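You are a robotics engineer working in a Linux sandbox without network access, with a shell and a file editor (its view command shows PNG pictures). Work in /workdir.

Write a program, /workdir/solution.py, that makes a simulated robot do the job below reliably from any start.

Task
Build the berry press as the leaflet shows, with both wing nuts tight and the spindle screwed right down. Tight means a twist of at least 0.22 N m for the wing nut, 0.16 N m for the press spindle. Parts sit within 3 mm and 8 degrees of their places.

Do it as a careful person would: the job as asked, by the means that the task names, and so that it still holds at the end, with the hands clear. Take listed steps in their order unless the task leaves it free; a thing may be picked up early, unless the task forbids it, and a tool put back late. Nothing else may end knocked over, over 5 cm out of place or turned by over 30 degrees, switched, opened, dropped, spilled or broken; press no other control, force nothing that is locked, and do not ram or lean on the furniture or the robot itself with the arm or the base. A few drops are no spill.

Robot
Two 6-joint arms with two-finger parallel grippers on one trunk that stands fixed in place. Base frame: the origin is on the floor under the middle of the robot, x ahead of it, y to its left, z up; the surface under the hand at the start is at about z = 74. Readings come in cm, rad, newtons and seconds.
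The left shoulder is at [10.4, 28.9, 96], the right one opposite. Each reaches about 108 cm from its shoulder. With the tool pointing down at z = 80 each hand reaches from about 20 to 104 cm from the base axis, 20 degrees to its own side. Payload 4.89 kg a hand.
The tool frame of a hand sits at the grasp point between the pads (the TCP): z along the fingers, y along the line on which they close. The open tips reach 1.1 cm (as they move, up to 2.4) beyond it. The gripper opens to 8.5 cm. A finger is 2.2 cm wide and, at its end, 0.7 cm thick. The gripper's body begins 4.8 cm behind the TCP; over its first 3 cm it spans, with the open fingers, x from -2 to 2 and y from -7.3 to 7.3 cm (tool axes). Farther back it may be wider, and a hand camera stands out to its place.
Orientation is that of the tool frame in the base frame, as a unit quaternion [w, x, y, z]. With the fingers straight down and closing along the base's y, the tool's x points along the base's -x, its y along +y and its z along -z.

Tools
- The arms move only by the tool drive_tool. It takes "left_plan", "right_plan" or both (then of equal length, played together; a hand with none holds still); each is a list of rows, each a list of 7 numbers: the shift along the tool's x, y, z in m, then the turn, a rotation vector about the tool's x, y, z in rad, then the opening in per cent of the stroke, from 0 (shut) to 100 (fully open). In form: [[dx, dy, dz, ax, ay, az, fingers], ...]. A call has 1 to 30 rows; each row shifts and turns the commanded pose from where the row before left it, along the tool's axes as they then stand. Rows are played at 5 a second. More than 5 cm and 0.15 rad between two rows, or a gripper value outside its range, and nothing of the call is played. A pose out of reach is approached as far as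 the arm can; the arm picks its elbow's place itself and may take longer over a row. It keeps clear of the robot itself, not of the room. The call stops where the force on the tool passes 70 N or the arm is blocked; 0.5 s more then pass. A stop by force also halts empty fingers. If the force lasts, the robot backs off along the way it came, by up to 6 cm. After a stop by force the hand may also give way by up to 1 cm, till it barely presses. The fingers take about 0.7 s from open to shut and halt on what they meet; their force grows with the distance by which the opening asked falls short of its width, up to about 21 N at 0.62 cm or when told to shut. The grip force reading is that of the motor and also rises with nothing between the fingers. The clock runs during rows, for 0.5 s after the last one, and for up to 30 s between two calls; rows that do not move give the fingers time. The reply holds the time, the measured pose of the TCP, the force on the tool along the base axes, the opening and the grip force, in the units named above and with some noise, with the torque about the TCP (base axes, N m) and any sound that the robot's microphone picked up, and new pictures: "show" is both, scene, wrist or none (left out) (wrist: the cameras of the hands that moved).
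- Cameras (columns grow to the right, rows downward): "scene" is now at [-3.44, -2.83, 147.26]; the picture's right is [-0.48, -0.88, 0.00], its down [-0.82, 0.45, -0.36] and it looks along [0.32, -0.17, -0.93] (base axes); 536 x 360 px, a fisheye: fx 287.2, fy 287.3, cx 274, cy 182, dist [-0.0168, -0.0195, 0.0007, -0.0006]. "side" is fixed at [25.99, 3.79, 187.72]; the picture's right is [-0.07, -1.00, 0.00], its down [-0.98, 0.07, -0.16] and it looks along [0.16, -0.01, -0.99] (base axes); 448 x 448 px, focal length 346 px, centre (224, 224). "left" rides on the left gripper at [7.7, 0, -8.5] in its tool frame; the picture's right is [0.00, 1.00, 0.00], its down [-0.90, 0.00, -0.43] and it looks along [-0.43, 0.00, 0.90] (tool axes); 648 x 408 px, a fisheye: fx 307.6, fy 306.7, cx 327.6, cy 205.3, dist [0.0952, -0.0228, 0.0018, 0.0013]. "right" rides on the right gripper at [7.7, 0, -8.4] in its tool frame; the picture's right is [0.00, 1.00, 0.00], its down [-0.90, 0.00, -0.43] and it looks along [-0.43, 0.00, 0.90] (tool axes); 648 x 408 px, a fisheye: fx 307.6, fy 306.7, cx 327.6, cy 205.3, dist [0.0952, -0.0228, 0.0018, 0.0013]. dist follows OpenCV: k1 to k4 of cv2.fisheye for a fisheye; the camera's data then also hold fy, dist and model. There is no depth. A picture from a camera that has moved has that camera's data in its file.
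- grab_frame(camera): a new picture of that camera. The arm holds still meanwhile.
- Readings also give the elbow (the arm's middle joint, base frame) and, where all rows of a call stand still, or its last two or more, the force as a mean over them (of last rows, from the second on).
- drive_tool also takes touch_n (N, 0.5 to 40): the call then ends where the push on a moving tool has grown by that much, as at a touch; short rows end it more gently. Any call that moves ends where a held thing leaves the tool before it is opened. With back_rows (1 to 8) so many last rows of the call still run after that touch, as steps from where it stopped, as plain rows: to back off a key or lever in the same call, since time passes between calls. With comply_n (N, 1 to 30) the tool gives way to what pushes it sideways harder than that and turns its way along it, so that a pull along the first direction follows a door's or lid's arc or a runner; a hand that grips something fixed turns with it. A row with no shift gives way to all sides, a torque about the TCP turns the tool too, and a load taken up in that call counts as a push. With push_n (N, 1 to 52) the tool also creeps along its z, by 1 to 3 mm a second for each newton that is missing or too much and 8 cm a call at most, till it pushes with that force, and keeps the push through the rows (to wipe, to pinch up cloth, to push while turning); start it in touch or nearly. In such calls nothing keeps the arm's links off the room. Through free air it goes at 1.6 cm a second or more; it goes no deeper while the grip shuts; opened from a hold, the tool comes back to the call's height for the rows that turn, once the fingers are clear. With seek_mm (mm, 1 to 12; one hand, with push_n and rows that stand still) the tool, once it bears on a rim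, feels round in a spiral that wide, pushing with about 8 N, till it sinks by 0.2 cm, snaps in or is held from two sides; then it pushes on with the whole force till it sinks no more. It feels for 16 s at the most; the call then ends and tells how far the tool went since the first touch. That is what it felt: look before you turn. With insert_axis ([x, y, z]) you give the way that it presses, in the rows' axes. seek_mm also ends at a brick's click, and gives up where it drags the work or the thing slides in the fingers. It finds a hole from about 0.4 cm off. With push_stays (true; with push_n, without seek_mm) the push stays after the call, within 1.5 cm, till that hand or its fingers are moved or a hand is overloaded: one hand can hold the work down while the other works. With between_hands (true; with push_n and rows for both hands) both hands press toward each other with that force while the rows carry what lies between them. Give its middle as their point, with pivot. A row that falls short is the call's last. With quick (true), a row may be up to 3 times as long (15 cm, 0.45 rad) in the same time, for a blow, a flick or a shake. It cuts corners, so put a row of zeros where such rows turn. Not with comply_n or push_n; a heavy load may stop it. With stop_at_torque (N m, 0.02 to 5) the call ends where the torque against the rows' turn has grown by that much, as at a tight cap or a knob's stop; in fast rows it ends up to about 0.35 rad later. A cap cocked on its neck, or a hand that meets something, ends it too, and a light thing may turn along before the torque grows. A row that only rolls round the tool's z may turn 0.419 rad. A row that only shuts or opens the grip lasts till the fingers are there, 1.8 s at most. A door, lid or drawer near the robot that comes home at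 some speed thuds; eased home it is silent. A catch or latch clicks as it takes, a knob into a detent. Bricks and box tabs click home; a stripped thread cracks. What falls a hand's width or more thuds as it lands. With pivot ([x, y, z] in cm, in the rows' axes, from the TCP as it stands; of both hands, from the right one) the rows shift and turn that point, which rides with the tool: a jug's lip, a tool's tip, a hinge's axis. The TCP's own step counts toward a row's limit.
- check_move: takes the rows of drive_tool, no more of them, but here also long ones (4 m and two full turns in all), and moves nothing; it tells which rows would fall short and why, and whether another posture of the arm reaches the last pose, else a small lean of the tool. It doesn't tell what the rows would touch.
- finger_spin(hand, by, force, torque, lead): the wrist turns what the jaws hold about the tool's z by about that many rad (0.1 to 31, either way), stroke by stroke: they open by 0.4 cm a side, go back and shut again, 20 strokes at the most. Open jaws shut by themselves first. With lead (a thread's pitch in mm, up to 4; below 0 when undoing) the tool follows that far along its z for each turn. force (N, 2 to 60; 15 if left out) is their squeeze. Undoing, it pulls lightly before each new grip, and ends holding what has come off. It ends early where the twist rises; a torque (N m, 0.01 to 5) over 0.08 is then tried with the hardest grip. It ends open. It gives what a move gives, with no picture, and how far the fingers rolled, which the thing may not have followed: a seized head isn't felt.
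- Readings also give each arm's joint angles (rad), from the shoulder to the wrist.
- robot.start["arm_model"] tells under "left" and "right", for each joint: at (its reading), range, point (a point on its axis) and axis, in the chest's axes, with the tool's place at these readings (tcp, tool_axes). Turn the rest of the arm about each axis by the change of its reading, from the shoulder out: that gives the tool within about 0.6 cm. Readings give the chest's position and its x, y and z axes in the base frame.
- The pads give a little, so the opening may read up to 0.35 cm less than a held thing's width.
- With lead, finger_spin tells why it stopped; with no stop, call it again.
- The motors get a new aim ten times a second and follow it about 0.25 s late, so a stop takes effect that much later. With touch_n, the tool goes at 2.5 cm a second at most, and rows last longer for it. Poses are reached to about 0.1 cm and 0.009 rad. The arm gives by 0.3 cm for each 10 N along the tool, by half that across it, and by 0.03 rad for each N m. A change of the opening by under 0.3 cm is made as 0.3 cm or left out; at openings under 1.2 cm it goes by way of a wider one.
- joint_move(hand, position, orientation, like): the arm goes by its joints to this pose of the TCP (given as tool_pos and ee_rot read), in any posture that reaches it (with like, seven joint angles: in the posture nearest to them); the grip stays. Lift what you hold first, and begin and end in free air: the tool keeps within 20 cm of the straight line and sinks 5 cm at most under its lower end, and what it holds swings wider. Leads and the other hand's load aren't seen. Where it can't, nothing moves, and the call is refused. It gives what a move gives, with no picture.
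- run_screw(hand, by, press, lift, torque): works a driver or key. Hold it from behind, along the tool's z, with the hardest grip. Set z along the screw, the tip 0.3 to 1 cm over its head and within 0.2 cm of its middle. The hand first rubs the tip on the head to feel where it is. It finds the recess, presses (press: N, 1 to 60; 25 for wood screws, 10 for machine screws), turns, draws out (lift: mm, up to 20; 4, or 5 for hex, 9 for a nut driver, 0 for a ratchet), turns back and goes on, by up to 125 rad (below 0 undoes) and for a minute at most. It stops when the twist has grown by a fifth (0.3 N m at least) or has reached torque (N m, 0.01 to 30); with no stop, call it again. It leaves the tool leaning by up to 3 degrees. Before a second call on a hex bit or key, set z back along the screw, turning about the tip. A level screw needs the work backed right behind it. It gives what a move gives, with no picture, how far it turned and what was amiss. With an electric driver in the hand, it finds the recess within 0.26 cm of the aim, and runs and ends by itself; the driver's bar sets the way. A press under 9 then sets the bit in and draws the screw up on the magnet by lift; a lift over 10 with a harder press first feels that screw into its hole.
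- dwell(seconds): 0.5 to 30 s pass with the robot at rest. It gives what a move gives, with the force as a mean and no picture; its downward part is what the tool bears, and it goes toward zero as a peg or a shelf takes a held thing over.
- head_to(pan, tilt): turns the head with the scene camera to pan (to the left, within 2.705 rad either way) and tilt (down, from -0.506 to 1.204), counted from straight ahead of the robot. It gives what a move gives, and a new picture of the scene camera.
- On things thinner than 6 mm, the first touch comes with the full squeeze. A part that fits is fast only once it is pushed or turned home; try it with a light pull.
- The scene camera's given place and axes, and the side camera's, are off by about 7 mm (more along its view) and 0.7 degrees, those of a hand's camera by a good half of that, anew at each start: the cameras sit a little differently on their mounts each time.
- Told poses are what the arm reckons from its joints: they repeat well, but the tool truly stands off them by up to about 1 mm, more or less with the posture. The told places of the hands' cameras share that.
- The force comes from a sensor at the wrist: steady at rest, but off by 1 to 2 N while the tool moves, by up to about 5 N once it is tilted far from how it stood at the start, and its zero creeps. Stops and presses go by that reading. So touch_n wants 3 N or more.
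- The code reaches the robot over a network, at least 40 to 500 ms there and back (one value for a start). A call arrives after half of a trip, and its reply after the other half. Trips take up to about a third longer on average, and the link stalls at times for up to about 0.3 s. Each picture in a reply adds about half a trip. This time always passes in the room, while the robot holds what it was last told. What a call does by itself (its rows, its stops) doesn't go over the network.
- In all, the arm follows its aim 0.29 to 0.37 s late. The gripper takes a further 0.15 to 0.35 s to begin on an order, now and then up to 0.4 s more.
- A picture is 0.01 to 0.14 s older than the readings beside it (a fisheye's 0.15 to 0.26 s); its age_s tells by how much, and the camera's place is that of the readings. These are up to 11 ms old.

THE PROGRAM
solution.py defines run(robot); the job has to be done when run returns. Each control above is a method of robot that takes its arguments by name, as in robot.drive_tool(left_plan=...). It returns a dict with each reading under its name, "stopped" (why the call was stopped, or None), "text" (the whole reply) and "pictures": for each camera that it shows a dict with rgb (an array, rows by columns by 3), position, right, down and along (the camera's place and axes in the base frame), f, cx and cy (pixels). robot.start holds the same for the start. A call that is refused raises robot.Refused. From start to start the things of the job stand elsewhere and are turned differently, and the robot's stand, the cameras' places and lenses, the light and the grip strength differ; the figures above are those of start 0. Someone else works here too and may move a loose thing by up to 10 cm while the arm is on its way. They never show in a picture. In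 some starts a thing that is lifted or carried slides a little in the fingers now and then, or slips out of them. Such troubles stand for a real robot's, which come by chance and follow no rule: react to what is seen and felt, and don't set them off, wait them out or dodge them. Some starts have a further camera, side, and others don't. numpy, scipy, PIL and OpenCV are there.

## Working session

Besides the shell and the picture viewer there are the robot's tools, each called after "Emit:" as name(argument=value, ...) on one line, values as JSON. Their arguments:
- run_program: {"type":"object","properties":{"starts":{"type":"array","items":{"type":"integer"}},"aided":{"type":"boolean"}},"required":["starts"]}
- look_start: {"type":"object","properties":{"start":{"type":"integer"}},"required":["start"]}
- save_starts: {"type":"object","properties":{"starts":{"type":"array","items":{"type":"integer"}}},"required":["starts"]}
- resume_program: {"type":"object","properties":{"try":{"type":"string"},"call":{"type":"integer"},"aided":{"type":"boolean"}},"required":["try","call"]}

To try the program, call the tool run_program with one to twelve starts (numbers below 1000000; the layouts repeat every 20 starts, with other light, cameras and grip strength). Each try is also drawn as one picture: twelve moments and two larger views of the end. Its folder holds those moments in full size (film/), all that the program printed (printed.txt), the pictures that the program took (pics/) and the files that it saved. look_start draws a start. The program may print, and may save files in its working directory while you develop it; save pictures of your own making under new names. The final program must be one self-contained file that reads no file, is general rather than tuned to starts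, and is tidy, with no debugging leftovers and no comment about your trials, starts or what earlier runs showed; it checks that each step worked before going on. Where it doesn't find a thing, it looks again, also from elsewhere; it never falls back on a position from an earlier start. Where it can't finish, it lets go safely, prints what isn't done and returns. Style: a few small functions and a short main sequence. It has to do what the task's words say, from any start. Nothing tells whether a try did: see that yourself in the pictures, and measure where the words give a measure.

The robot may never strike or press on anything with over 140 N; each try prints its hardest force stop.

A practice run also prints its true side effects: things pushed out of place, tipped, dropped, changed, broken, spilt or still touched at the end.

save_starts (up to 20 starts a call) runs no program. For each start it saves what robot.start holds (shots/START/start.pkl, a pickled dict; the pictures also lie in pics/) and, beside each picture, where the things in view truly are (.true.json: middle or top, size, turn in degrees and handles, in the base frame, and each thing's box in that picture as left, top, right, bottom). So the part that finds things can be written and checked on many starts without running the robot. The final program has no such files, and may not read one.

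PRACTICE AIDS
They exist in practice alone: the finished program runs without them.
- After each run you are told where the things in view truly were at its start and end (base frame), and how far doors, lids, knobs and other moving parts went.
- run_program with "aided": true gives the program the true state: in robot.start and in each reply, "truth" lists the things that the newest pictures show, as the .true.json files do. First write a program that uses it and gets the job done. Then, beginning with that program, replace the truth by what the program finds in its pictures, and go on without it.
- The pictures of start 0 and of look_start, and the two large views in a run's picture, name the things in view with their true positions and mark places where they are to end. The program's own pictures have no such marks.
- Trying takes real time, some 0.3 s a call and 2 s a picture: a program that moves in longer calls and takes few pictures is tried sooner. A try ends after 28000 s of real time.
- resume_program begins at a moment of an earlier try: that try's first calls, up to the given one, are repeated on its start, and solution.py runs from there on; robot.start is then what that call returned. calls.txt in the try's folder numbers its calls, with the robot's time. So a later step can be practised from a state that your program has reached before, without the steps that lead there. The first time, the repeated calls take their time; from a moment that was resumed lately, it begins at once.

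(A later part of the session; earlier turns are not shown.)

```bash
cd /workdir && cat src/c_shapes.py src/d_find.py
```

```text
# ---------------------------------------------------------------- the parts' edges
# An edge point is a row: its place, the edge's direction, and the way to its brighter side (or zeros).
# A shape gives a part's edge points in the part's own frame, as seen from the eye.

def line(start, end, count, bright=(0, 0, 0)):
    start, end = np.array(start, float), np.array(end, float)
    points = start + np.linspace(0, 1, count + 2)[1:-1, None] * (end - start)
    return np.hstack([points, np.tile(np.r_[unit(end - start), bright], (count, 1))])


def circle(centre, radius, count, inside=0):
    """inside is 1 where the inside is the brighter side, -1 where it is the darker."""
    angle = np.arange(count) * 2 * PI / count
    out = np.column_stack([np.cos(angle), np.sin(angle), 0 * angle])
    return np.hstack([centre + radius * out, np.cross(Z, out), -inside * out])


def rectangle(centre, half_x, half_y, counts, inside=0):
    x, y = half_x * X, half_y * Y
    return np.vstack([line(centre + s * a - b, centre + s * a + b, count, -inside * s * a)
                      for a, b, count in ((y, x, counts[0]), (x, y, counts[1])) for s in (1, -1)])


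def flanks(eye, foot, radius, height, count):
    """The two outlines of an upright cylinder."""
    toward = (eye - foot) * [1, 1, 0]
    cos = min(radius / (norm(toward) + 1e-9), 1.0)
    feet = [foot + radius * (cos * unit(toward) + s * np.sqrt(1 - cos ** 2) * np.cross(Z, unit(toward)))
            for s in (1, -1)]
    return np.vstack([line(point, point + height * Z, count) for point in feet])


def cuboid(eye, middle, halves):
    """The outline of a cuboid."""
    sides = np.diag(halves)
    return np.vstack([line(middle + a + b - side, middle + a + b + side, int(3 * side[k]) + 1)
                      for k, side in enumerate(sides)
                      for a in (sides[k - 1], -sides[k - 1]) for b in (sides[k - 2], -sides[k - 2])
                      if ((eye - middle - a) @ a > 0) != ((eye - middle - b) @ b > 0)])


def placed(pose, edges):
    return np.hstack([apply(pose, edges[:, :3]), edges[:, 3:6] @ pose[:3, :3].T, edges[:, 6:] @ pose[:3, :3].T])


def lying(shape, pose):
    """The shape as it is when its own frame has that pose."""
    return lambda eye: placed(pose, shape(apply(inv(pose), eye)))


def turned(eye, sections):
    """The visible edges of a stack of cylinders, each given by its foot, its top and its radius."""
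    edges = np.vstack([edge for foot, top, radius in sections for edge in (
        flanks(eye, foot * Z, radius, top - foot, int(5 * (top - foot))),
        circle(foot * Z, radius, int(16 * radius)), circle(top * Z, radius, int(16 * radius)))])
    rays = edges[:, None, :3] + unit(eye - edges[:, None, :3]) * np.arange(0.2, 10, 0.2)[:, None]
    out, up = norm(rays[..., :2], axis=-1), rays[..., 2]
    hidden = np.any([(foot < up) & (up < top) & (out < radius - 0.02) for foot, top, radius in sections], (0, 2))
    return edges[~hidden]


# The pan's origin is the middle of its platform, with the posts on its x axis.
PLATFORM, POST, SHOULDER, BEAM_TOP, STUD_TOP = 3.4, 10.4, 8.8, 10.55, 11.8
SLOTS = [turn(k * PI / 4 * Z) @ level(5.21 * X, PI / 2) for k in range(8)]
RACK_PLACES = [shift([x, y, 0]) for y in (2.6, -2.6) for x in (-7.5, -2.5, 2.5, 7.5)]


def slot_edges(eye):
    return np.vstack([placed(slot, rectangle(0 * Z, 1.85, 0.45, (8, 2), -1)) for slot in SLOTS])


def post_edges(eye):
    return np.vstack([edges for foot in (POST * X, -POST * X) for edges in (
        flanks(eye, foot, 0.8, SHOULDER, 10), circle(foot + SHOULDER * Z, 0.8, 14),
        flanks(eye, foot + SHOULDER * Z, 0.4, 3, 6))])


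def rim_edges(eye):
    return np.vstack([circle(-0.69 * Z, 8.5, 50, 1), circle(-0.69 * Z, 8.1, 50, -1)])


def pan_edges(eye):
    return np.vstack([slot_edges(eye)[::2], post_edges(eye), rim_edges(eye)])


def frame_edges(eye):
    """The pan with the beam on its posts."""
    return np.vstack([rim_edges(eye), placed(shift(SHOULDER * Z), beam_edges(eye))])


def rack_edges(eye):
    return rectangle(2.35 * Z, 10.4, 4.4, (30, 16), 1)


def stave_edges(eye):
    """A stave seen edge on. Its origin is where it is gripped, 1.3 below the middle of its top."""
    near = 1.755 * np.sign(eye[0])
    ends = [line([near, -0.3, -6.63], [near, 0.3, -6.63], 8), line([-near, -0.3, 1.35], [-near, 0.3, 1.35], 8, -Z)]
    return np.vstack(ends + [line([near, y, -6.7], [near, y, 1.3], 14) for y in (0.4, -0.4)])


def stave_outline(eye):
    return cuboid(eye, -2.7 * Z, [1.78, 0.39, 3.98])


def stave_top_edges(eye):
    return rectangle(8.55 * Z, 1.77, 0.39, (12, 4))


def plate_edges(eye):
    return np.vstack([circle(1.35 * Z, 4.37, 70, 1), circle(1.45 * Z, 1.83, 24, -1), circle(5.55 * Z, 1.05, 16)])


def hoop_edges(eye):
    return np.vstack([circle(1.8 * Z, 6.36, 70, 1), circle(1.8 * Z, 4.91, 60, -1)])


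def beam_edges(eye):
    return np.vstack([rectangle(1.75 * Z, 11.98, 1.48, (30, 4), 1), circle(2.17 * Z, 0.78, 14, -1),
                      circle(2.17 * Z, 1.34, 40)] + [circle([x, 0, 1.75], 0.49, 14) for x in (POST, -POST)])


def beam_outline(eye):
    """The beam seen from the side or from below."""
    ring = circle(2.17 * Z, 1.34, 40) if unit(eye)[2] > -0.6 else circle(0 * Z, 0.85, 20, -1)
    return np.vstack([cuboid(eye, 0.875 * Z, [11.98, 1.48, 0.86]), ring])


def nut_edges(eye):
    return np.vstack([circle(1.26 * Z, 0.43, 14, -1), circle(1.26 * Z, 0.85, 20)]
                     + [rectangle(np.array([x, 0, 2.13]), 0.42, 0.19, (3, 1)) for x in (1.6, -1.6)])


def nut_side_edges(eye):
    wing = np.array([[0.95, 0, 0.33], [1.5, 0, 0.5], [2.2, 0, 1.35], [1.9, 0, 2.1], [1.2, 0, 2.1], [0.87, 0, 1.3]])
    wing = np.vstack([line(start, end, 3) for start, end in zip(wing, wing[1:])])
    return np.vstack([turned(eye, [(0, 1.26, 0.9)]), wing, placed(turn(PI * Z), wing)])


def spindle_edges(eye):
    """The spindle's origin is the middle of its knob."""
    edges = turned(eye, [(-6.75, -3.9, 0.42), (-3.9, -1.87, 0.54), (-1.87, -0.8, 1.03), (-0.8, 0.9, 2.03)])
    return edges[(abs(edges[:, 2]) > 0.79)]


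def block_edges(eye):
    return np.vstack([circle(5.6 * Z, 0.71, 16, -1), rectangle(5.6 * Z, 2.8, 2.8, (10, 10), 1)])


# ---------------------------------------------------------------- finding things on the table

CELL = 0.25
GRID = np.stack(np.meshgrid(np.arange(14, 90, CELL), np.arange(-68, 68, CELL), TABLE, indexing="ij"), -1)[:, :, 0]

# How a thing looks from above: its edges, and a blot of one colour at some height over the table,
# which looks the same again after a turn by the period. A sure sighting has at least the merit.
Looks = namedtuple("Looks", "name edges colour height period merit blot")


def disc(x, y, radius, hole=-1.0):
    return (hole < np.hypot(x, y)) & (np.hypot(x, y) < radius)


def box(x, y, half_x, half_y):
    return (abs(x) < half_x) & (abs(y) < half_y)


def tipped(position, tilt):
    """The pose of a part that has tipped over about its x axis, with its top toward -x."""
    return shift(position) @ turn(-tilt * Y) @ turn(PI / 2 * Z)


def rolled(height, angle):
    """The pose of the beam when it is rolled about its length, with its middle at that height."""
    return shift(height * Z) @ turn(angle * X) @ shift(-0.875 * Z)


SPINDLE_LYING = shift(2.42 * Z) @ turn(1.26 * Y)
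NUT_TIPPED = [tipped([1.6, 0, 0.93], PI / 2) @ turn(roll * Z) for roll in (0.36, -0.36)] + [tipped([1.38, 0, 1.38], 2.1)]
BEAM_ROLLED = [rolled(1.5, PI / 2), rolled(1.5, -PI / 2), rolled(1.3, PI)]
STAVE_FALLEN = tipped([-2.7, 0, 0.39], PI / 2)

PAN = Looks("pan", lying(pan_edges, shift(PLATFORM * Z)), "blue", 2.7, PI, 0.3,
            lambda x, y: disc(x, y, 8.5) | box(x, y, 11.8, 1.5))
RACK = Looks("rack", rack_edges, "wood", 2.4, PI, 0.2, lambda x, y: box(x, y, 10.4, 4.4))
EMPTY_RACK = RACK._replace(colour="any", merit=0.5)
BLOCK = Looks("block", block_edges, "any", 5.6, PI / 2, 0.4, lambda x, y: box(x, y, 2.8, 2.8))
PLATE = Looks("plate", plate_edges, "pale", 1.3, 0.1, 0.4, lambda x, y: disc(x, y, 4.4, 1.8))
HOOP = Looks("hoop", hoop_edges, "pale", 1.8, 0.1, 0.3, lambda x, y: disc(x, y, 6.4, 4.9))
BEAM = Looks("beam", beam_edges, "wood", 1.7, PI, 0.35, lambda x, y: box(x, y, 12, 1.5))
NUT = Looks("wing nut", nut_edges, "brass", 1.3, PI, 0.4, lambda x, y: disc(x, y, 0.95) | box(x, y, 2.2, 0.3))
SPINDLE = Looks("spindle", lying(spindle_edges, SPINDLE_LYING), "red", 2.4, 2 * PI, 0.15,
                lambda x, y: box(x, y, 1.2, 2.3) | box(x + 1.2, y, 0.9, 1.1))
TIPPED_NUTS = [Looks("wing nut", lying(nut_side_edges, rest), "brass", 1.0, 2 * PI, 0.4,
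                     lambda x, y: box(x - 1, y, 0.8, 0.9) | disc(x - 0.2, abs(y) - 1.55, 0.75))
               for rest in NUT_TIPPED]
ROLLED_BEAMS = [BEAM._replace(edges=lying(beam_outline, rest), merit=0.42) for rest in BEAM_ROLLED]
FALLEN_STAVE = Looks("stave", lying(stave_outline, STAVE_FALLEN), "oak", 0.4, PI, 0.65, lambda x, y: box(x, y, 4, 1.8))
ALL_LOOKS = [PAN, RACK, EMPTY_RACK, BLOCK, PLATE, HOOP, BEAM, NUT, SPINDLE, *TIPPED_NUTS, *ROLLED_BEAMS, FALLEN_STAVE]


def top_view(views, height):
    """The colours at that height as seen from above, as multiples of the table's colour."""
    points, total, weights = GRID + height * Z, 1e-30, 1e-30
    for view in views:
        seen = view.shows(points)
        rgb = cv2.remap(view.rgb, view.project(points).astype(np.float32), None, cv2.INTER_LINEAR) + 8.0
        weight = (seen * unit(at(view.pose) - points)[..., 2] ** 60)[..., None]
        total, weights = total + weight * rgb / np.median(rgb[seen], axis=0), weights + weight
    return total / weights


def colours(rgb):
    red, yellow = np.log(rgb[..., 0] / rgb[..., 1]), np.log(rgb[..., 1] / rgb[..., 2])
    raw = {"blue": -red - yellow - 0.2, "wood": red + yellow - 0.15, "oak": red + yellow - 0.22,
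           "pale": (rgb.max(-1) - 1.4) / 2, "brass": 1.3 * yellow - 0.12, "red": red - 2 * np.maximum(yellow - 0.1, 0) - 0.15}
    raw["any"] = np.max(list(raw.values()), axis=0)
    return {name: np.clip(4 * value, 0, 1).astype(np.float32) for name, value in raw.items()}


def blots(views, looks):
    """The poses on the table at which the thing's blot shows with bare table round it, and how well."""
    tints = colours(top_view(views, looks.height))
    yaws, scores = np.arange(0, looks.period, PI / 24), []
    x, y = np.mgrid[-14:14.1:CELL, -14:14.1:CELL]
    for yaw in yaws:
        inside = looks.blot(x * np.cos(yaw) + y * np.sin(yaw), y * np.cos(yaw) - x * np.sin(yaw))
        around = binary_dilation(inside, iterations=5) & ~binary_dilation(inside)
        scores.append(cv2.filter2D(tints[looks.colour], -1, inside / inside.sum())
                      - cv2.filter2D(tints["any"], -1, around / around.sum()))
    best, yaw = np.max(scores, axis=0), yaws[np.argmax(scores, axis=0)]
    peaks = zip(*np.nonzero((best == grey_dilation(best, 21)) & (best > 0.15)))
    return [(level(GRID[peak], yaw[peak]), best[peak]) for peak in sorted(peaks, key=lambda peak: -best[peak])[:12]]


def sightings(views, name, sureness=1.0):
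    """How and where the thing shows on the table, by both its blot and its edges; the best first."""
    found = []
    for looks in filter(lambda looks: looks.name == name, ALL_LOOKS):
        smear = max(0.5, looks.height / 4)
        for pose, score in blots(views, looks):
            view = max(views, key=lambda view: unit(at(view.pose) - at(pose))[2] ** 3
                       * view.shows(apply(pose, outline(looks.edges, view, pose)[:, :3])).mean())
            pose, share = fit([view], looks.edges, pose, [smear, smear, 0.1, 0, 0, 0.12])
            found.append((score * share / looks.merit, looks, pose))
    found.sort(key=lambda item: -item[0])
    return [(looks, pose) for k, (merit, looks, pose) in enumerate(found)
            if merit > sureness and all(distance(pose, better) > 2.5 for *_, better in found[:k])]


def solve_mount(views, pan):
    """The camera's mount and the pan's pose with which the pan's slots match in all the views."""
    poses = [fit([view], pan_edges, pan, [0.6, 0.6, 0.6, 0.01, 0.01, 0.05])[0] for view in views]
    state = np.r_[np.zeros(6), at(pan), yaw_of(pan)]

    def gaps(state):
        for view in views:
            view.pose = view.told @ nudge(state[:6])
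        pose = level(state[6:9], state[9])
        return np.hstack([np.sum(normal * (view.project(apply(pose, points)) - found), 1)[strength > 0.3]
                          for view, (points, found, normal, strength) in zip(views, seen)])

    for _ in range(3):
        seen = [nearest_edges(view, outline(slot_edges, view, pose), pose, 2) for view, pose in zip(views, poses)]
        state = least_squares(gaps, state, loss="cauchy", f_scale=0.4, x_scale="jac").x
        poses = [level(state[6:9], state[9])] * len(views)
    if np.sum(abs(gaps(state)) < 0.7) < 110 * len(views):
        raise Failed("the pan's slots don't match from all sides")
    pans = [poses[0] @ turn(k * PI / 4 * Z) for k in range(4)]
    return nudge(state[:6]), max(pans, key=lambda pose: sum(match(view, post_edges, pose) for view in views))
```

```bash
cd /workdir && cat src/e_hand.py src/f_parts.py
```

```text
# ---------------------------------------------------------------- the arms

TRAVEL = 101.0
STROKE = 8.5


class Hand:
    """One arm: its readings, the pose it was last told (aim), and its camera's mount."""

    def __init__(self, robot, side):
        self.robot, self.side = robot, side
        model = robot.start["arm_model"][side]
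        self.base = np.array(model["point"][0])
        self.offset = (model["tcp"] - self.base) @ model["axis"][1]
        self.home = pointing([42, np.sign(self.base[1]) * 48, 106])
        self.mount, self.pan, self.held, self.gap = np.eye(4), None, None, STROKE
        self.read(robot.start)
        self.aim = self.pose

    def read(self, reply):
        w, x, y, z = reply[self.side + "_ee_rot"]
        self.pose = shift(reply[self.side + "_tool_pos"]) @ turn(Rotation.from_quat([x, y, z, w]).as_rotvec())
        self.opening = reply[self.side + "_gripper_width"]
        self.force = np.array(reply.get(self.side + "_mean force", reply[self.side + "_ft_force"]))
        self.moment = np.array(reply[self.side + "_moment"])
        self.stopped = reply.get("stopped")

    def holds(self):
        return self.gap == 0 and self.opening > 0.4

    def bearing(self, pose):
        """The tool's yaw at which the wrist is in the middle of its range there."""
        x, y, _ = at(pose) - self.base
        return np.arctan2(y, x) - np.arcsin(self.offset / max(np.hypot(x, y), 25))

    def roll(self, pose):
        return wrap(yaw_of(pose) - self.bearing(pose))

    def rows(self, poses, step, bend=0.145):
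        """Rows from the aim through the poses, turning the way that the wrist can go."""
        rows, last = [], self.aim
        for start, end in zip([self.aim, *poses], poses):
            swing = self.bearing(end) + self.roll(end) - self.bearing(start) - self.roll(start)
            lean = rotvec_of(inv(turn(swing * Z) @ start) @ end)
            count = int(max(distance(start, end) / step, (abs(swing) + norm(lean)) / bend)) + 1
            for part in np.arange(1, count + 1) / count:
                pose = turn(part * swing * Z) @ start @ turn(part * lean)
                pose[:3, 3] = at(start) + part * (at(end) - at(start))
                change, last = inv(last) @ pose, pose
                rows.append([*at(change) / 100, *rotvec_of(change)])
        return rows

    def plan(self, rows):
        return {self.side + "_plan": [[*map(float, row), min(100.0, 100.0 * self.gap / STROKE)] for row in rows]}

    def play(self, rows, **options):
        """Plays rows, and tells whether they ran to their end."""
        for first in range(0, len(rows), 30):
            self.read(self.robot.drive_tool(**self.plan(rows[first:first + 30]), **options))
            if self.stopped:
                self.aim = self.pose
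                return False
        return True

    def move(self, *poses, step=4.5, **options):
        """Goes through the poses, and tells whether it got to the last one."""
        there = self.play(self.rows(poses, step), **options) and distance(self.pose, poses[-1]) < 0.5
        self.aim = poses[-1] if there else self.pose
        miss = inv(self.aim) @ self.pose
        self.aim = self.aim @ nudge(0.3 * np.r_[at(miss), rotvec_of(miss)])
        return there

    def route(self, pose):
        """Up, across above everything on the table, and down."""
        return raised(self.aim, max(TRAVEL, self.aim[2, 3])), raised(pose, max(TRAVEL, pose[2, 3])), pose

    def reaches(self, pose):
        return "short" not in self.robot.check_move(**self.plan(self.rows(self.route(pose), 30, 0.8)))["text"]

    def first_in_reach(self, poses):
        return next(filter(self.reaches, poses), None)

    def travel(self, pose):
        if not self.move(*self.route(pose)) and (self.stopped or not self.move(pose)):
            raise Failed(f"the {self.side} hand was stopped or lost its load on the way")

    def twist(self, angle, per_row=0.41, lead=0.0, **options):
        """Turns clockwise about the tool's axis, sinking by the lead for each turn; tells whether it got through."""
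        count = int(abs(angle) / per_row) + 1
        sink = lead * angle / (2 * PI)
        self.aim = self.aim @ level(sink * Z, angle)
        return self.play([np.r_[sink / 100 * Z, angle * Z] / count] * count, **options)

    def rest(self):
        self.play(np.zeros((2, 6)))

    def jaws(self, gap):
        self.gap = gap
        self.play(np.zeros((1, 6)))

    def look(self):
        picture = self.robot.grab_frame(camera=self.side)["pictures"][self.side]
        return View(picture, self.pose, self.opening, self.mount)

    def go_home(self):
        if distance(self.aim, self.home) > 1:
            self.travel(self.home)


def clearance(tool, gap, points):
    """How near the points come to the gripper, taken as a stack of boxes, on its way down to that pose."""
    local = apply(inv(tool), np.vstack([points - up * Z for up in (0, 1, 2, 3.5, 5, 7, 10)]))
    boxes = [(-1.1, 1.1, gap / 2 + 1.3, -2, tip_reach(gap)), (-1.9, 1.9, min(gap / 2 + 3.4, 7.3), -4, -1.5),
             (-2, 2, 6.3 + gap / 8.5, -9, -4), (-5.6, 9.5, 4, -14, -8.3), (-6, 6, 6, -30, -14)]
    return min(norm(local - np.clip(local, [back, -half, top], [front, half, tip]), axis=1).min()
               for back, front, half, top, tip in boxes)


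# ---------------------------------------------------------------- how each part is held and put in

# A way to hold a part: the tool's pose over its spot, the width between the pads and how unwelcome it is.
# A makeshift grasp serves only to set the part aside, in the given pose, for a better one.
Grasp = namedtuple("Grasp", "pose width cost aside")

# A part as it lies. rest: its pose on the spot where it was sighted; turns: how many ways round it is the same;
# slack: how it may slide in the fingers; room: how much wider than the part the jaws open;
# tint: a mix of the colour channels in which its outline stands out while it is held.
Part = namedtuple("Part", "looks rest edges turns grasps slack heights room tint", defaults=[np.eye(3)])

# Heights over a part's place: where it is looked at, where it begins to go in, where it counts as in,
# and how far the hand lowers it at the most.
Heights = namedtuple("Heights", "hover entry inside lowest", defaults=[-0.3])


def grasp(point, width, depth, yaw=0.0, pitch=0.0, cost=0.0, aside=None):
    """The pads close on the point, with the finger tips that far beyond it."""
    pose = pointing(point, yaw, pitch) @ shift((depth - tip_reach(width)) * Z)
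    return Grasp(pose, width, cost + 10 * (aside is not None), aside)


def low_grasp(x, width, yaw, pitch, aside):
    """A leaning grasp with the finger tips just clear of the table."""
    point = [x, 0, 0.15 + 1.1 * np.sin(abs(pitch))]
    return grasp(point, width, 0, yaw, pitch, 8 * abs(abs(pitch) - 0.6), aside)


UPRIGHT, IN_RACK = np.eye(4), shift(7.3 * Z)
RACKED_STAVE = Part(RACK._replace(name="stave", edges=stave_top_edges), IN_RACK, stave_edges, 2,
                    [grasp(7.3 * Z, 0.8, 1.2)], [0.15, 0.05, 0.4, 0.005, 0.04, 0.005], Heights(9, 2, 1),
                    room=1.6, tint=np.outer([1, 0, -0.85], [1, 1, 1]))
LYING_STAVE = Part(FALLEN_STAVE, STAVE_FALLEN, stave_outline, 2,
                   [low_grasp(-2.3, 3.56, yaw, np.cos(yaw) * pitch, IN_RACK)
                    for yaw in (0, PI) for pitch in (0.45, 0.6, 0.8)],
                   [0.05, 0.2, 0.3, 0.06, 0.005, 0.005], Heights(5, 2, 1), room=1.6)
PLATES = [Part(PLATE, UPRIGHT, plate_edges, 12,
               [grasp(4.5 * Z, 2.2, 1.3, pitch=pitch, cost=-5 * pitch) for pitch in (0, -0.25, -0.5)],
               [0.2, 0.05, 0.3, 0.01, 0.1, 0], Heights(8, 6, 1), room=1.8)]
HOOPS = [Part(HOOP, UPRIGHT, hoop_edges, 12, [grasp([0, side, 1.8], 1.5, 1.5) for side in (-5.6, 5.6)],
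              [0.2, 0.05, 0.3, 0.03, 0.05, 0], Heights(4, 1.5, 1.3, 0.85), room=1.8)]
BEAMS = [Part(BEAM, UPRIGHT, beam_edges, 2,
              [grasp([x, 0, 1.6], 3, 1.35, cost=abs(x + 2.5)) for x in (-2.5, -3.5, -1)]
              + [grasp([x, 0, 1.6], 3, 1.35, cost=abs(x), aside=UPRIGHT) for x in (-5, 5, 2.5)],
              [0.3, 0.05, 0.3, 0.005, 0.05, 0.01], Heights(5, 3, 1), room=1.8)]
BEAMS += [BEAMS[0]._replace(looks=looks, rest=rest, edges=beam_outline, turns=1,
                            grasps=[grasp([x, 0, top], width, 1.4, yaw, aside=aside) for x in (-3, 3) for yaw in (0, PI)])
          for looks, rest, (top, width, aside) in zip(ROLLED_BEAMS, BEAM_ROLLED, [
              (3, 1.75, rolled(1.8, 0.8)), (3, 1.75, rolled(1.8, -0.8)), (2.2, 3, rolled(6.5, 2.0))])]
NUTS = [Part(NUT, UPRIGHT, nut_edges, 2,
             [grasp(1.6 * Z, 4.4, 1.35, PI / 2)]
             + [grasp(1.6 * Z, width, 1.35 - 0.7 * abs(pitch), yaw, pitch, 2 * abs(pitch), UPRIGHT)
                for width, yaw in ((4.4, PI / 2), (1.85, 0)) for pitch in (0, -0.3, 0.3, -0.55, 0.55, -0.8)],
             [0.15, 0.05, 0.2, 0.01, 0.1, 0.05], Heights(2, 0.45, 0.9), room=1.4)]
NUTS += [NUTS[0]._replace(looks=looks, rest=rest, edges=nut_side_edges, turns=1,
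                          grasps=[low_grasp(x, 4.3, 0, pitch, tipped(0.4 * Z, 0.47))])
         for looks, rest, (x, pitch) in zip(TIPPED_NUTS, NUT_TIPPED, [(0, 0), (0, 0), (0.7, 0.55)])]
SPINDLES = [Part(SPINDLE, SPINDLE_LYING, spindle_edges, 1,
                 [grasp(2.45 * Z, 4.8, 1.3, 0, pitch, 1.9 + 3 * pitch) for pitch in (-0.63, -0.45, -0.3)]
                 + [grasp([x, 0, 2.45 + 0.3 * x], width, depth, yaw, np.cos(yaw) * pitch, abs(x), SPINDLE_LYING)
                    for x, width, depth, pitch in ((0, 4.8, 1.3, 0), (1, 4.8, 0.6, -0.3), (1, 4.8, 0.9, -0.6),
                                                   (-3.5, 1.1, 0.8, 0)) for yaw in (0, PI)],
                 [0.15, 0.05, 0.15, 0.01, 0.08, 0], Heights(5.3, 3.3, 1.6), room=1.6)]
```

```bash
cd /workdir && cat src/g_job.py
```

```text
# ---------------------------------------------------------------- keeping track of the table

SURVEY_SPOTS = {"left": [(66, 12), (46, 24)], "right": [(44, -24), (64, -44)]}
# Views of the pan: how far beyond its middle and how high over it, the tool's yaw and its pitch.
PAN_VIEWS = [(3, 26, 0, 0), (-6, 17, 0, 0.5), (3, 16, -1.2, 0), (3, 16, -2.4, 0), (3, 16, 0, 0),
             (3, 16, 1.2, 0), (3, 16, 2.4, 0), (5, 17, 1.8, -0.45)]


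class Bench:
    """The two hands, and what is known of the things on the table."""

    def __init__(self, robot):
        self.hands = [Hand(robot, "left"), Hand(robot, "right")]
        self.loose = {"pan": 1, "rack": 1, "block": 1, "plate": 1, "hoop": 1, "beam": 1, "wing nut": 2, "spindle": 1}
        self.seen, self.built, self.surveys = {}, [(pan_edges, np.eye(4))], 0

    def call(self, hand):
        """Sends the other hand out of the way."""
        self.hands[hand is self.hands[0]].go_home()
        return hand

    def nearest_hands(self, pose):
        return sorted(self.hands, key=lambda hand: norm(hand.base - at(pose)))

    def survey(self):
        """Looks over the whole table, each time from somewhat other places."""
        views, aside = [], 5 * np.sin(self.surveys * np.array([1.3, 2.2, 0]))
        for hand in self.hands:
            hand.gap = STROKE
            for x, y in SURVEY_SPOTS[hand.side]:
                self.call(hand).travel(pointing([x, y, 107] + aside, 0, -0.44))
                views.append(hand.look())
        self.seen = {name: [find for find in sightings(views, name, 0.5) if not self.behind_pan(find[1])][:count]
                     for name, count in self.loose.items() if count}
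        self.surveys += 1

    def behind_pan(self, pose):
        """The leaflet stands there, and its drawings look like parts."""
        ahead, aside, _ = at(pose) - at(pose if self.loose["pan"] else self.hands[0].pan)
        return ahead > 18 and abs(aside) < 38

    def sight(self, name):
        """Yields how and where such things lie, each made sure of from right above it."""
        for _, guess in self.seen.get(name, []):
            hand = self.call(self.nearest_hands(guess)[0])
            above = hand.first_in_reach(level(at(guess), hand.bearing(guess)) @ pointing([out, 0, 20], 0, pitch)
                                        for out, pitch in ((6, -0.44), (2, 0)))
            if above is not None:
                hand.travel(above)
                hand.jaws(STROKE)
                yield from [find for find in sightings([hand.look()], name) if distance(find[1], guess) < 3][:1]

    def seek(self, *names):
        """Yields such things; asked for more than were seen, it looks round anew."""
        for attempt in range(6):
            if attempt:
                self.survey()
            for name in names:
                yield from self.sight(name)
        raise Failed(f"there is no {names[0]} to be seen and taken")

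    def obstacles(self, target):
        """Points on all things but the one at the target."""
        things = [(shape, self.hands[0].pan @ place) for shape, place in self.built]
        things += [(looks.edges, pose) for finds in self.seen.values() for looks, pose in finds
                   if distance(pose, target) > 2]
        return np.vstack([apply(pose, shape(np.array([1.0, 1.0, 99.0]))[:, :3]) for shape, pose in things])

    def add(self, part, spot, place):
        """Notes that the part from the spot is now on the press."""
        self.built.append((part.edges, place))
        name = part.looks.name
        self.loose[name] -= 1
        self.seen[name] = [find for find in self.seen.get(name, []) if distance(find[1], spot) > 2][:self.loose[name]]


def measure_pan(hand, pan):
    """Finds the pan's exact pose as this hand reckons it, and the mount of the hand's camera."""
    centre, views = level(at(pan), hand.bearing(pan)), []
    hand.travel(centre @ pointing([3, 0, 26]))
    for out, up, yaw, pitch in PAN_VIEWS:
        hand.move(centre @ turn(yaw * Z) @ pointing([out, 0, up], 0, pitch))
        views.append(hand.look())
    hand.mount, hand.pan = solve_mount(views, pan)


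def find_pan(bench):
    left, right = bench.hands
    for _, spot in bench.seek("pan"):
        try:
            measure_pan(bench.call(right), spot @ shift(PLATFORM * Z))
            measure_pan(bench.call(left), right.pan)
            break
        except Failed as mishap:
            print(f"Trying again: {mishap}.")
    bench.loose["pan"] = 0
    bench.survey()


def follow_press(bench, hand):
    """Looks at the press from above and, if it has shifted, notes its new pose; gives the view."""
    hand.travel(level(at(hand.pan), hand.bearing(hand.pan)) @ pointing([3, 0, 24]))
    view = hand.look()
    (_, unmoved), (pose, share) = (
        max((fit([view], shape, hand.pan, slack) for shape in (pan_edges, frame_edges)), key=lambda found: found[1])
        for slack in ([0.03, 0.03, 0.05, 0, 0, 0.002], [1, 1, 0.05, 0, 0, 0.1]))
    way = raised(pose, hand.pan[2, 3]) @ inv(hand.pan)
    if share > max(0.35, unmoved + 0.1):
        for each in bench.hands:
            each.pan = way @ each.pan
    return view


# ---------------------------------------------------------------- picking and placing

def choose_grasp(bench, part, spot, mishaps):
    """The hand, a grasp with room for its gripper, and the spot turned to suit; after mishaps it tries others."""
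    points = bench.obstacles(spot)
    poses = [spot @ turn(2 * PI * k / part.turns * Z) for k in range(part.turns)]
    ways = [(pose, hold, clearance(pose @ hold.pose, hold.width + part.room, points))
            for pose in poses for hold in part.grasps]
    for hand in bench.nearest_hands(spot):
        costs = [hold.cost + abs(hand.roll(pose @ hold.pose)) + 2 * max(1.5 - room, 0) for pose, hold, room in ways]
        costs += np.random.default_rng(mishaps).uniform(0, 6 * max(mishaps - 1, 0), len(costs))
        for pose, hold, room in (ways[k] for k in np.argsort(costs)):
            if room > 0.3 and bench.call(hand).reaches(pose @ hold.pose):
                return hand, hold, pose
    raise Failed(f"there is no room to grip the {part.looks.name}")


def pick(hand, part, hold, spot):
    """Takes the part from the spot, after a last look from close by."""
    hand.gap = hold.width + part.room
    hand.travel(shift(3.8 * Z) @ spot @ hold.pose)
    spot, share = fit([hand.look()], part.looks.edges, spot, [0.1, 0.1, 0.03, 0, 0, 0.02])
    if share < 0.3 or not hand.move(shift(3.5 * Z) @ spot @ hold.pose, spot @ hold.pose, step=0.5, touch_n=5):
        raise Failed(f"the {part.looks.name} is no longer where it was")
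    hand.jaws(0)
    if abs(hand.opening - hold.width) > 0.3:
        hand.jaws(hold.width + part.room)
        raise Failed(f"the fingers missed the {part.looks.name}")
    hand.held = inv(hand.pose) @ spot @ part.rest
    hand.move(shift(3 * Z) @ hand.aim, step=1)


def let_go(hand, room):
    hand.jaws(hand.opening + room)
    hand.move(shift(5 * Z) @ hand.aim, step=2)


def best_goal(bench, hand, places):
    """Of equally good places in the pan's frame, the one that the hand gets to most easily."""
    points = bench.obstacles(hand.pose)

    def cost(place):
        tool = hand.pan @ place @ inv(hand.held)
        return abs(hand.roll(tool)) + max(1 - clearance(tool, hand.opening, points), 0)

    for place in sorted(places, key=cost):
        if hand.reaches(hand.pan @ place @ inv(hand.held)):
            return hand.pan @ place
    raise Failed("its place is out of reach")


def went_in(hand, part, goal):
    return (inv(goal) @ hand.pose @ hand.held)[2, 3] < part.heights.inside


POKES = [shift(0.085 * np.sqrt(k) * np.array([np.cos(2.4 * k), np.sin(2.4 * k), 0])) for k in range(18)]


def look_at_held(hand, part, held, pose):
    """Sees how the part sits in the fingers, from here and from the pose, so against two backgrounds."""
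    first = hand.look()
    hand.move(pose)
    second = hand.look()
    if not hand.holds():
        raise Failed(f"the {part.looks.name} slipped out")
    for view in (first, second):
        view.pose, view.tool, view.smooth = second.pose, second.tool, np.maximum(view.smooth @ part.tint, 0) + 0.004
    guess = hand.pose @ held
    found, share = max((fit([first, second], part.edges, shift(-slid * Z) @ guess, part.slack) for slid in (0, 0.3, 0.6)),
                       key=lambda found: found[1] - 0.1 * distance(found[0], guess))
    hand.held = inv(hand.pose) @ found if share > 0.3 else held


def insert(hand, part, goal, is_in=went_in, push=8):
    """Lowers the held part into its place; where it catches, looks again and tries a little to the side."""
    held, heights = hand.held, part.heights
    over = shift(heights.hover * Z) @ goal @ inv(held)
    hand.travel(shift(5 * Z) @ over)
    for poke in POKES:
        look_at_held(hand, part, held, over)
        tool = goal @ poke @ inv(hand.held)
        hand.move(shift((heights.entry + 0.7) * Z) @ tool, step=2)
        hand.move(shift(heights.lowest * Z) @ tool, step=0.25, touch_n=push)
        if hand.holds() and is_in(hand, part, goal):
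            return
        hand.move(raised(hand.aim, over[2, 3]), shift(5 * Z) @ over, step=2)
    raise Failed(f"the {part.looks.name} doesn't go in")


def lay_in(hand, part, goal, **options):
    insert(hand, part, goal, **options)
    let_go(hand, 0.7 * part.room)
    return goal


def free_spots(bench, part, spot):
    """Roomy spots on the table, those near the part's spot first; for a stave, the rack's places."""
    if part.looks.name == "stave":
        return [rack @ place @ way for _, rack in bench.seen["rack"] for place in RACK_PLACES for way in around(0 * Z, 2)]
    points, own = bench.obstacles(spot)[::3], part.looks.edges(99 * Z)[::4, :3]

    def cost(other):
        gaps = norm(apply(other, own)[:, None, :2] - points[:, :2], axis=-1)
        crowding = max(np.max(6 + (points[:, 2] - TABLE) / 2 - gaps), 0)
        return distance(spot, other) + 2 * abs(yaw_of(inv(spot) @ other)) + 10 * crowding

    places = np.mgrid[40:60:4, -52:53:4, TABLE:TABLE + 1].reshape(3, -1).T
    return sorted((way @ turn(yaw_of(spot) * Z) for place in places for way in around(place, 8)), key=cost)[:80]


def set_aside(bench, hand, part, spot, pose):
    points = bench.obstacles(spot)
    tools = [other @ pose @ inv(hand.held) for other in free_spots(bench, part, spot)]
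    tool = hand.first_in_reach(tool for tool in tools if clearance(tool, STROKE, points) > 1)
    if tool is None:
        raise Failed(f"there is no room to set the {part.looks.name} aside")
    lay_in(hand, part, tool @ hand.held, push=4)


def check_seat(bench, hand, part, place):
    """Makes sure, from close by or else from above, that the part sits in its place on the press."""
    for view in (hand.look(), follow_press(bench, hand)):
        pose, share = fit([view], part.edges, hand.pan @ place, [0.1, 0.1, 0.2, 0.02, 0.02, 0.03])
        if share > 0.35 and distance(pose, hand.pan @ place) < 0.5:
            return
    raise Failed(f"the {part.looks.name} doesn't sit in its place")


def mount(bench, parts, finds, places, put_in):
    """Takes the next part that is found and puts it in one of the places; after a mishap it begins anew."""
    for mishaps, (looks, spot) in enumerate(finds):
        part = next(part for part in parts if part.looks is looks)
        try:
            hand, hold, spot = choose_grasp(bench, part, spot, mishaps)
            pick(hand, part, hold, spot)
            if hold.aside is not None:
                set_aside(bench, hand, part, spot, hold.aside)
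                continue
            place = inv(hand.pan) @ put_in(hand, part, best_goal(bench, hand, places))
            check_seat(bench, hand, part, place)
            return bench.add(part, spot, place)
        except Failed as mishap:
            print(f"Trying again: {mishap}.")
            for hand in filter(Hand.holds, bench.hands):
                lay_in(hand, part, spot @ part.rest, push=4)
                follow_press(bench, hand)


# ---------------------------------------------------------------- screwing

def thread_caught(hand, *_):
    """Turns the held part under a light push, and feels whether it then withstands a pull."""
    hand.twist(hand.roll(hand.aim) + 2.4, 0.26, push_n=3, stop_at_torque=0.2)
    hand.aim = raised(hand.aim, hand.pose[2, 3])
    for _ in range(6):
        hand.move(shift(0.12 * Z) @ hand.aim)
        hand.rest()
        if hand.force[2] < -4:
            hand.move(shift(-0.12 * Z) @ hand.aim)
            return True
    return False


def tighten(hand, torque):
    """Grips firmly and turns on in small steps till the part withstands the torque; tells whether it does."""
    if hand.gap > 0:
        hand.twist(-0.25)
        hand.jaws(0)
    for _ in range(30):
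        hand.twist(0.025)
        first = hand.moment[2]
        hand.rest()
        if min(first, hand.moment[2]) >= torque:
            return True
    return False


def screw_stroke(hand, gap, lead, torque):
    """Turns the part, with the jaws at that gap, as far as the wrist goes; tells whether it got tight."""
    unloaded = hand.moment[2]
    hand.jaws(gap)
    while hand.roll(hand.aim) > -1.5:
        ran_free = hand.twist(hand.roll(hand.aim) + 1.6, 0.112, lead, stop_at_torque=0.1)
        if not ran_free and tighten(hand, unloaded + torque):
            return True
    return False


def screw_down(hand, position, span, back, **stroke):
    """Turns the part under the hand, half a turn at a time, till it is tight."""
    for _ in range(20):
        hand.jaws(span + 1.4)
        hand.twist(-back)
        hand.move(pointing(position, yaw_of(hand.aim)))
        tight, back = screw_stroke(hand, **stroke), PI + 0.15
        if tight:
            break
    let_go(hand, span + 1.4 - hand.opening)
    if not tight:
        raise Failed("it doesn't get tight")


# ---------------------------------------------------------------- the steps of the leaflet

def stave_finds(bench):
    """The places in the rack in turn, round after round, and between rounds any stave that has fallen."""
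    bench.loose["stave"] = len(SLOTS)
    for looks, spot in bench.seek("rack", "stave"):
        if looks is FALLEN_STAVE:
            yield looks, spot
        else:
            yield from ((RACKED_STAVE.looks, spot @ place) for place in RACK_PLACES)


def set_staves(bench):
    """The slots beside the posts come first, with the hand leaning so that it clears the post."""
    finds, leaning = stave_finds(bench), RACKED_STAVE._replace(grasps=[grasp(7.3 * Z, 0.8, 1.2, pitch=0.5)])
    for slot, part in zip((0, 4, 1, 2, 3, 5, 6, 7), [leaning] * 2 + [RACKED_STAVE] * 6):
        mount(bench, [part, LYING_STAVE], finds, SLOTS[slot] @ around(4.7 * Z, 2), lay_in)


def hoop_went_on(hand, part, goal):
    """Where the hoop's far side catches on a stave, it tips in the fingers."""
    pose, _ = fit([hand.look()], hoop_edges, hand.pose @ hand.held, part.slack)
    return went_in(hand, part, goal) and norm(pose[:2, 2]) < 0.035


def slip_hoop_on(hand, part, goal):
    """The hoop slides the last bit by itself, as the inner finger would pinch a stave."""
    return lay_in(hand, part, goal, is_in=hoop_went_on, push=4)


def screw_nut_on(hand, part, goal):
    """The nut is started by its wing tips; then the half open fingers drive its wings like a fork."""
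    insert(hand, part, goal, is_in=thread_caught, push=3)
    seat = at(raised(goal, hand.pan[2, 3] + BEAM_TOP))
    screw_down(hand, seat + 3.0 * Z, span=4.4, back=4.1, gap=2.6, lead=0.0, torque=0.29)
    return level(seat, yaw_of(hand.pose) + 0.83)


def screw_spindle_in(hand, part, goal):
    """The spindle is stood in the ring by a leaning hand, and then gripped anew from above."""
    seat = shift(-1.6 * Z) @ lay_in(hand, part, goal)
    hand.move(pointing(at(seat) + 8 * Z, hand.bearing(seat) + 1.6))
    screw_down(hand, at(seat) + 1.4 * Z, span=4.8, back=0.0, gap=0.0, lead=0.4, torque=0.25)
    return seat


def step(parts, position, ways, put_in):
    """The step that brings a part to that position on the press, any of so many ways round."""
    return lambda bench: mount(bench, parts, bench.seek(parts[0].looks.name), around(position, ways), put_in)


STEPS = [("finding the pan", find_pan),
         ("staves", set_staves),
         ("plate", step(PLATES, 0 * Z, 12, lay_in)),
         ("hoop", step(HOOPS, 4.5 * Z, 2, slip_hoop_on)),
         ("beam", step(BEAMS, SHOULDER * Z, 2, lay_in)),
         ("first wing nut", step(NUTS, [POST, 0, STUD_TOP - 0.45], 36, screw_nut_on)),
         ("second wing nut", step(NUTS, [-POST, 0, STUD_TOP - 0.45], 36, screw_nut_on)),
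         ("spindle", step(SPINDLES, 14.45 * Z, 24, screw_spindle_in))]


def withdraw(hand):
    """Sets down whatever the hand still holds, and moves it clear."""
    if hand.holds():
        hand.move(raised(hand.aim, TABLE + 2), step=0.5, touch_n=4)
        let_go(hand, 1.2)
    hand.move(*hand.route(hand.home))


def run(robot):
    bench = Bench(robot)
    for done, (name, do) in enumerate(STEPS):
        try:
            do(bench)
        except (Failed, robot.Refused) as failure:
            print(f"Stopped at '{name}': {failure}. Not done:", ", ".join(name for name, _ in STEPS[done:]))
            break
    else:
        print("The press is built.")
    for hand in bench.hands:
        withdraw(hand)
```

```bash
cd /workdir && for f in dbg drop only sm fv t16 t17 ed t13; do echo "## $f"; cat dev/$f.py; done; ls runs | tail -30; df -h . | tail -1
```

```text
## dbg


# ---- debug wrappers
import sys as _sys, pickle as _pickle
np.set_printoptions(precision=2, suppress=True, linewidth=200)
_D = {'truth': [], 'n': 0, 't': 0, 'log': open('log.txt', 'w'), 'fits': [], 'hand': None}
def _log(*a): print('%6.1f' % _D['t'], *a, file=_D['log'], flush=True)
def _six(T): return np.r_[at(T), np.degrees(rotvec_of(T))].round(2)
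class _Robot:
    def __init__(s, r): s.r = r; s.start = r.start; s.Refused = r.Refused
    def __getattr__(s, name):
        def call(**kw):
            out = getattr(s.r, name)(**kw); _D['n'] += 1
            if out.get('truth'): _D['truth'] = out['truth']
            _D['t'] = out.get('time_s', _D['t'])
            if name == 'check_move' and 'short' in out['text']: _log('   check:', out['text'][:130])
            elif name == 'drive_tool':
                extra = [l[:110] for l in out['text'].split('\n') if l[:5] not in ('left_', 'right', 'left ', 'chest', 'head ', 'time_') and 'changed by as much' not in l]
                if extra: _log('   #%d' % _D['n'], extra)
            return out
        return call
def _near(pose):
    if not _D['truth']: return ''
    t = min(_D['truth'], key=lambda t: norm(t['centre'] - at(pose)) + 99 * (t['name'] == 'press pan'))
    return 'T %s %s %s %s' % (t['name'].split()[-1], t['centre'], t['yaw'], t['tilt'])
_fit0 = fit
def fit(views, shape, guess, slack):
    pose, share = _fit0(views, shape, guess, slack); who = _sys._getframe(1).f_code.co_name.replace('look_at_held', 'insert')
    if who not in ('sightings', 'solve_mount', '<listcomp>'):
        who = _sys._getframe(2).f_code.co_name.replace('look_at_held', 'insert') if who == '<genexpr>' else who
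        if who != 'follow_press': _log('  fit', who, shape.__name__, 'v%d' % views[-1].n, _six(inv(guess) @ pose), '%.2f' % share, at(pose), _near(pose) if who != 'pick' else '')
        _D['fits'].append((who, shape.__name__, views[-1].n, views[-1].side, views[-1].tool, views[-1].opening, views[-1].pose, guess, pose, share, _D['hand'].pan))
        _pickle.dump(_D['fits'], open('fits.pkl', 'wb'))
    return pose, share
_look0 = Hand.look
def _look(self):
    v = _look0(self); v.n = _D['k'] = _D.get('k', -1) + 1; v.side = self.side; _D['hand'] = self; return v
Hand.look = _look
def _wrap(name, after=None):
    f = globals()[name]
    def g(*a, **k):
        try: out = f(*a, **k)
        except Failed as e: _log(name, 'FAILED', e, '#%d' % _D['n']); raise
        if after: _log(name, '#%d' % _D['n'], after(out, *a))
        return out
    globals()[name] = g
_NAMES = {v: k for k, v in list(globals().items()) if isinstance(v, Looks)}
_wrap('pick', lambda o, h, p, g, s: (p.looks.name, h.side, h.opening, round(float(g.cost), 1)))
_wrap('sightings', lambda o, v, l, *a: '%s v%d %s' % (l, v[-1].n, [np.r_[ALL_LOOKS.index(k), at(p)[:2], np.degrees(yaw_of(p))].round(1).tolist() for k, p in o]))
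_wrap('solve_mount', lambda o, *a: '%s %s' % (_six(o[0]), _six(o[1])))
_wrap('went_in', lambda o, h, p, goal: '%s %s %s F %s' % (p.looks.name, o, _six(inv(goal) @ h.pose @ h.held), h.force))
insert.__defaults__ = tuple(went_in if callable(d) else d for d in insert.__defaults__)
_wrap('follow_press', lambda o, b, h: _six(h.pan))
_wrap('look_at_held', lambda o, h, p, held, pose: '%s %s' % (p.looks.name, _six(inv(held) @ h.held)))
_wrap('thread_caught', lambda o, h, p, goal: '%s %s' % (o, _six(inv(goal) @ h.pose @ h.held)))
_wrap('tighten', lambda o, h, t: '%s %s' % (o, _D.pop('m', None)))
_rest0 = Hand.rest
def _rest(self):
    _rest0(self)
    if _sys._getframe(1).f_code.co_name == 'tighten': _D.setdefault('m', []).append(float(self.moment[2]))
    else: _log('   force', self.force)
Hand.rest = _rest
for _n in ('set_aside', 'screw_down'): _wrap(_n, lambda o, *a: '')
for _n in ('insert', 'choose_grasp', 'best_goal', 'mount', 'check_seat'): _wrap(_n)
_run0 = run
def run(robot):
    _run0(_Robot(robot)); _log('end')
## drop

# ---- practice only: lets parts fall, to exercise the recoveries
_pick1 = pick
def pick(hand, part, hold, spot):
    _pick1(hand, part, hold, spot)
    rng = _D.setdefault('rng', np.random.default_rng(int(abs(hand.pan[0, 3]) * 1e4)))
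    plan = _D.setdefault('plan', {n: (rng.integers(8) if n == 'stave' else 0) for n in _DROPS})
    plan[part.looks.name] = plan.get(part.looks.name, -1) - 1
    if plan[part.looks.name] == -1:
        up = rng.uniform(0, 6)
        hand.move(shift(np.r_[rng.normal(size=2) * .25, up]) @ hand.aim @ turn(rng.normal(size=3) * .06))
        hand.jaws(hand.opening + 1.5); hand.move(shift(9 * Z) @ hand.aim); hand.jaws(0); _log('DROPPED', part.looks.name, up)
## only

# ---- practice only: some of the steps, without the long screwing
def _only(*names):
    STEPS[:] = [s for s in STEPS if s[0] in ('finding the pan',) + names]
def screw_down(hand, position, span, **k):
    let_go(hand, span + 1.4 - hand.opening)
def check_seat(*a): pass
## sm
import sys,glob,re
import numpy as np
for d in sorted(glob.glob(f'/workdir/runs/{sys.argv[1]}_*'), key=lambda d:int(d.split('start')[1])):
    out=[]
    for l in open(d+'/log.txt'):
        if 'went_in' in l:
            v=np.array(re.search(r'\[(.*?)\]',l).group(1).split(),float); nm=l.split()[3]
            out.append((nm[:2] if 'True' in l else '')+('(%.1f)'%v[2] if 'False' in l or v[2]>.4 else '')+(' ' if 'True' in l else ''))
        elif 'thread_caught' in l: out.append('nut ' if 'True' in l else '(n)')
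        elif 'tighten' in l:
            m=eval(l[l.index('['):]); out.append('T%d:%.2f/%.2f '%(len(m),m[-1],max(m)))
        elif 'FAILED' in l: out.append('<'+' '.join(l.split()[3:6]+l.split()[-2:])+'> ')
        elif 'set_aside' in l: out.append('aside ')
    print(d.split('_')[1][5:], ''.join(out)[:600])
## fv
# usage: fv.py out.png who shape rundirs...   (draws logged fits)
exec(open('/workdir/dev/dv.py').read())
def logged(d, who=None, shape=None):
    fs = [f for f in sorted(glob.glob(d + '/pics/*.png')) if '/000_' not in f]
    for w, sh, n, side, tool, opening, vpose, guess, pose, share, pan in pickle.load(open(d + '/fits.pkl', 'rb')):
        if who in (None, w) and shape in (None, sh):
            v = View(loadpic(fs[n]), tool, opening, np.eye(4)); v.pose = vpose; v.n = n; v.side = side; v.path = fs[n]; v.pan = pan
            yield w, sh, v, guess, pose, share
## t16
__name__='x'
exec(open('/workdir/dev/t13.py').read())
__name__='__main__'
def raw(views,name):
    out=[]
    for k,looks in enumerate(ALL_LOOKS):
        if looks.name!=name: continue
        for pose,score in blots(views,looks):
            view = max(views, key=lambda view: unit(at(view.pose) - at(pose))[2] ** 3 * view.shows(apply(pose, outline(looks.edges, view, pose)[:, :3])).mean())
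            pose,share=fit([view],looks.edges,pose,[max(0.5, looks.height / 4)]*2+[0.1, 0, 0, 0.12]); out.append((score*share/looks.merit,k,pose))
    out.sort(key=lambda o:-o[0])
    return [o for k,o in enumerate(out) if all(distance(o[2],b[2])>2.5 for b in out[:k])]
def job(d):
    m=mounts_of(d); fs = [f for f in sorted(glob.glob(d + '/pics/*.png')) if '/000_' not in f][21:25]
    V=[mkview(f,8.5,m['left' if 'left' in f else 'right'],startno(d)%20) for f in fs]; s=d[-2:]; seen={}
    for name,n in (('block',1),('wing nut',2),('spindle',1),('rack',1),('plate',1),('hoop',1),('beam',1)):
        R=raw(V,name); seen[name]=[(o[1],o[2]) for o in R[:n]]
        if name in('block','spindle','rack'): s+=' | '+' '.join('L%d %.2f@%.0f,%.0f'%(o[1],o[0],*at(o[2])[:2]) for o in R[:n+1])
        else: s+=' | '+'/'.join('%.1f'%o[0] for o in R[:n+1])
    pan=[np.array(re.findall(r'\[(.*?)\]',l)[1].split(),float) for l in open(d+'/log.txt') if 'solve_mount' in l][0]
    return s,startno(d)%20,seen,nudge(np.r_[pan[:3],np.radians(pan[3:])])
from multiprocessing import Pool
R=Pool(2).map(job,sorted(glob.glob('runs/017_*')+glob.glob('runs/019_*')+glob.glob('runs/022_*')))
for r in R: print(r[0])
pickle.dump({r[1]:r[2:] for r in R},open('dev/seen.pkl','wb'))
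## t17
__name__='x'
exec(open('/workdir/dev/t13.py').read()); exec(open('/workdir/dev/fv.py').read())
ims=[]
def view(s,n,op=8.5):
    d=f'runs/024_start{s}'; m=mounts_of(d); f=[f for f in sorted(glob.glob(d + '/pics/*.png')) if '/000_' not in f][n]
    return mkview(f,op,m['left' if 'left' in f else 'right'],s%20)
def crop(v,P,R,size=380):
    P=np.array(P,float); c=v.project(P[None])[0]; r=307*R/norm(at(v.pose)-P); s=size/2/r
    return cv2.warpAffine((255*(v.rgb/255)**.7).astype(np.uint8),np.array([[-s,0,size/2+s*c[0]],[0,-s,size/2+s*c[1]]]),(size,size),flags=cv2.INTER_CUBIC)
if sys.argv[0].endswith('t17.py'):
  ims+=[crop(view(93,n),[54,-49,76],8) for n in (109,110,116,141)]
  ims+=[crop(view(81,n),[46,-49,76],8) for n in (-1,-2)]
  ims+=[crop(view(88,n),[43.7,4,78],11) for n in (46,61)]
  save('o.png',ims,4)
## ed
def sub(path, a, b, n=1):
    path = '/workdir/' + path
    s=open(path).read(); assert s.count(a)>=1, (path,a); open(path,'w').write(s.replace(a,b) if n==0 else s.replace(a,b,n))
## t13
exec(open('/workdir/dev/dv.py').read())
import re
def mounts_of(d):
    ms=[np.array(re.search(r'\[(.*?)\]',l)[1].split(),float) for l in open(d+'/log.txt') if 'solve_mount' in l]
    return {s:nudge(np.r_[m[:3],np.radians(m[3:])]) for s,m in zip(('right','left'),ms)}
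CASES=[('022_start62',(25.7,-25.9)),('022_start63',(40.5,-33.1)),('022_start66',(48.1,-26)),('022_start73',(37.6,-39.4)),('019_start53',(37.8,-35.4)),('022_start68',(24.1,-6.8)),('022_start69',(29.1,1.1))]
def last_views(d,n):
    d='runs/'+d; m=mounts_of(d); fs=[f for f in sorted(glob.glob(d + '/pics/*.png'),key=lambda f:int(f.split('/')[-1].split('_')[0]))][-n:]
    return [mkview(f,8.5,m['left' if 'left' in f else 'right'],startno(d)%20) for f in fs]
if __name__=='__main__':
  ims=[]
  for d,p in CASES:
    P=np.r_[p,74.9]; V=[v for v in last_views(d,16) if v.shows(P[None])[0]]
    V=sorted(V,key=lambda v:norm(at(v.pose)-P))
    for v in V[:2]:
        c=v.project(P[None])[0]; r=307*4/norm(at(v.pose)-P); s=130/r
        im=cv2.warpAffine((255*(v.rgb/255)**.7).astype(np.uint8),np.array([[-s,0,130+s*c[0]],[0,-s,130+s*c[1]]]),(260,260),flags=cv2.INTER_CUBIC)
        ims.append(label(im,d[-2:]+' %s'%(at(v.pose)-P).round(0)))
  save('o.png',ims[::2]+ims[1::2],7)
019_start59
020_start53
021_start53
022_start60
022_start61
022_start62
022_start63
022_start66
022_start68
022_start69
022_start73
023_start53
024_start80
024_start81
024_start82
024_start83
024_start84
024_start85
024_start86
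024_start87
024_start88
024_start89
024_start93
024_start98
025_start61
025_start62
025_start63
025_start73
025_start81
025_start93
/dev/vda        252G  4.7G   77G   6% /
```

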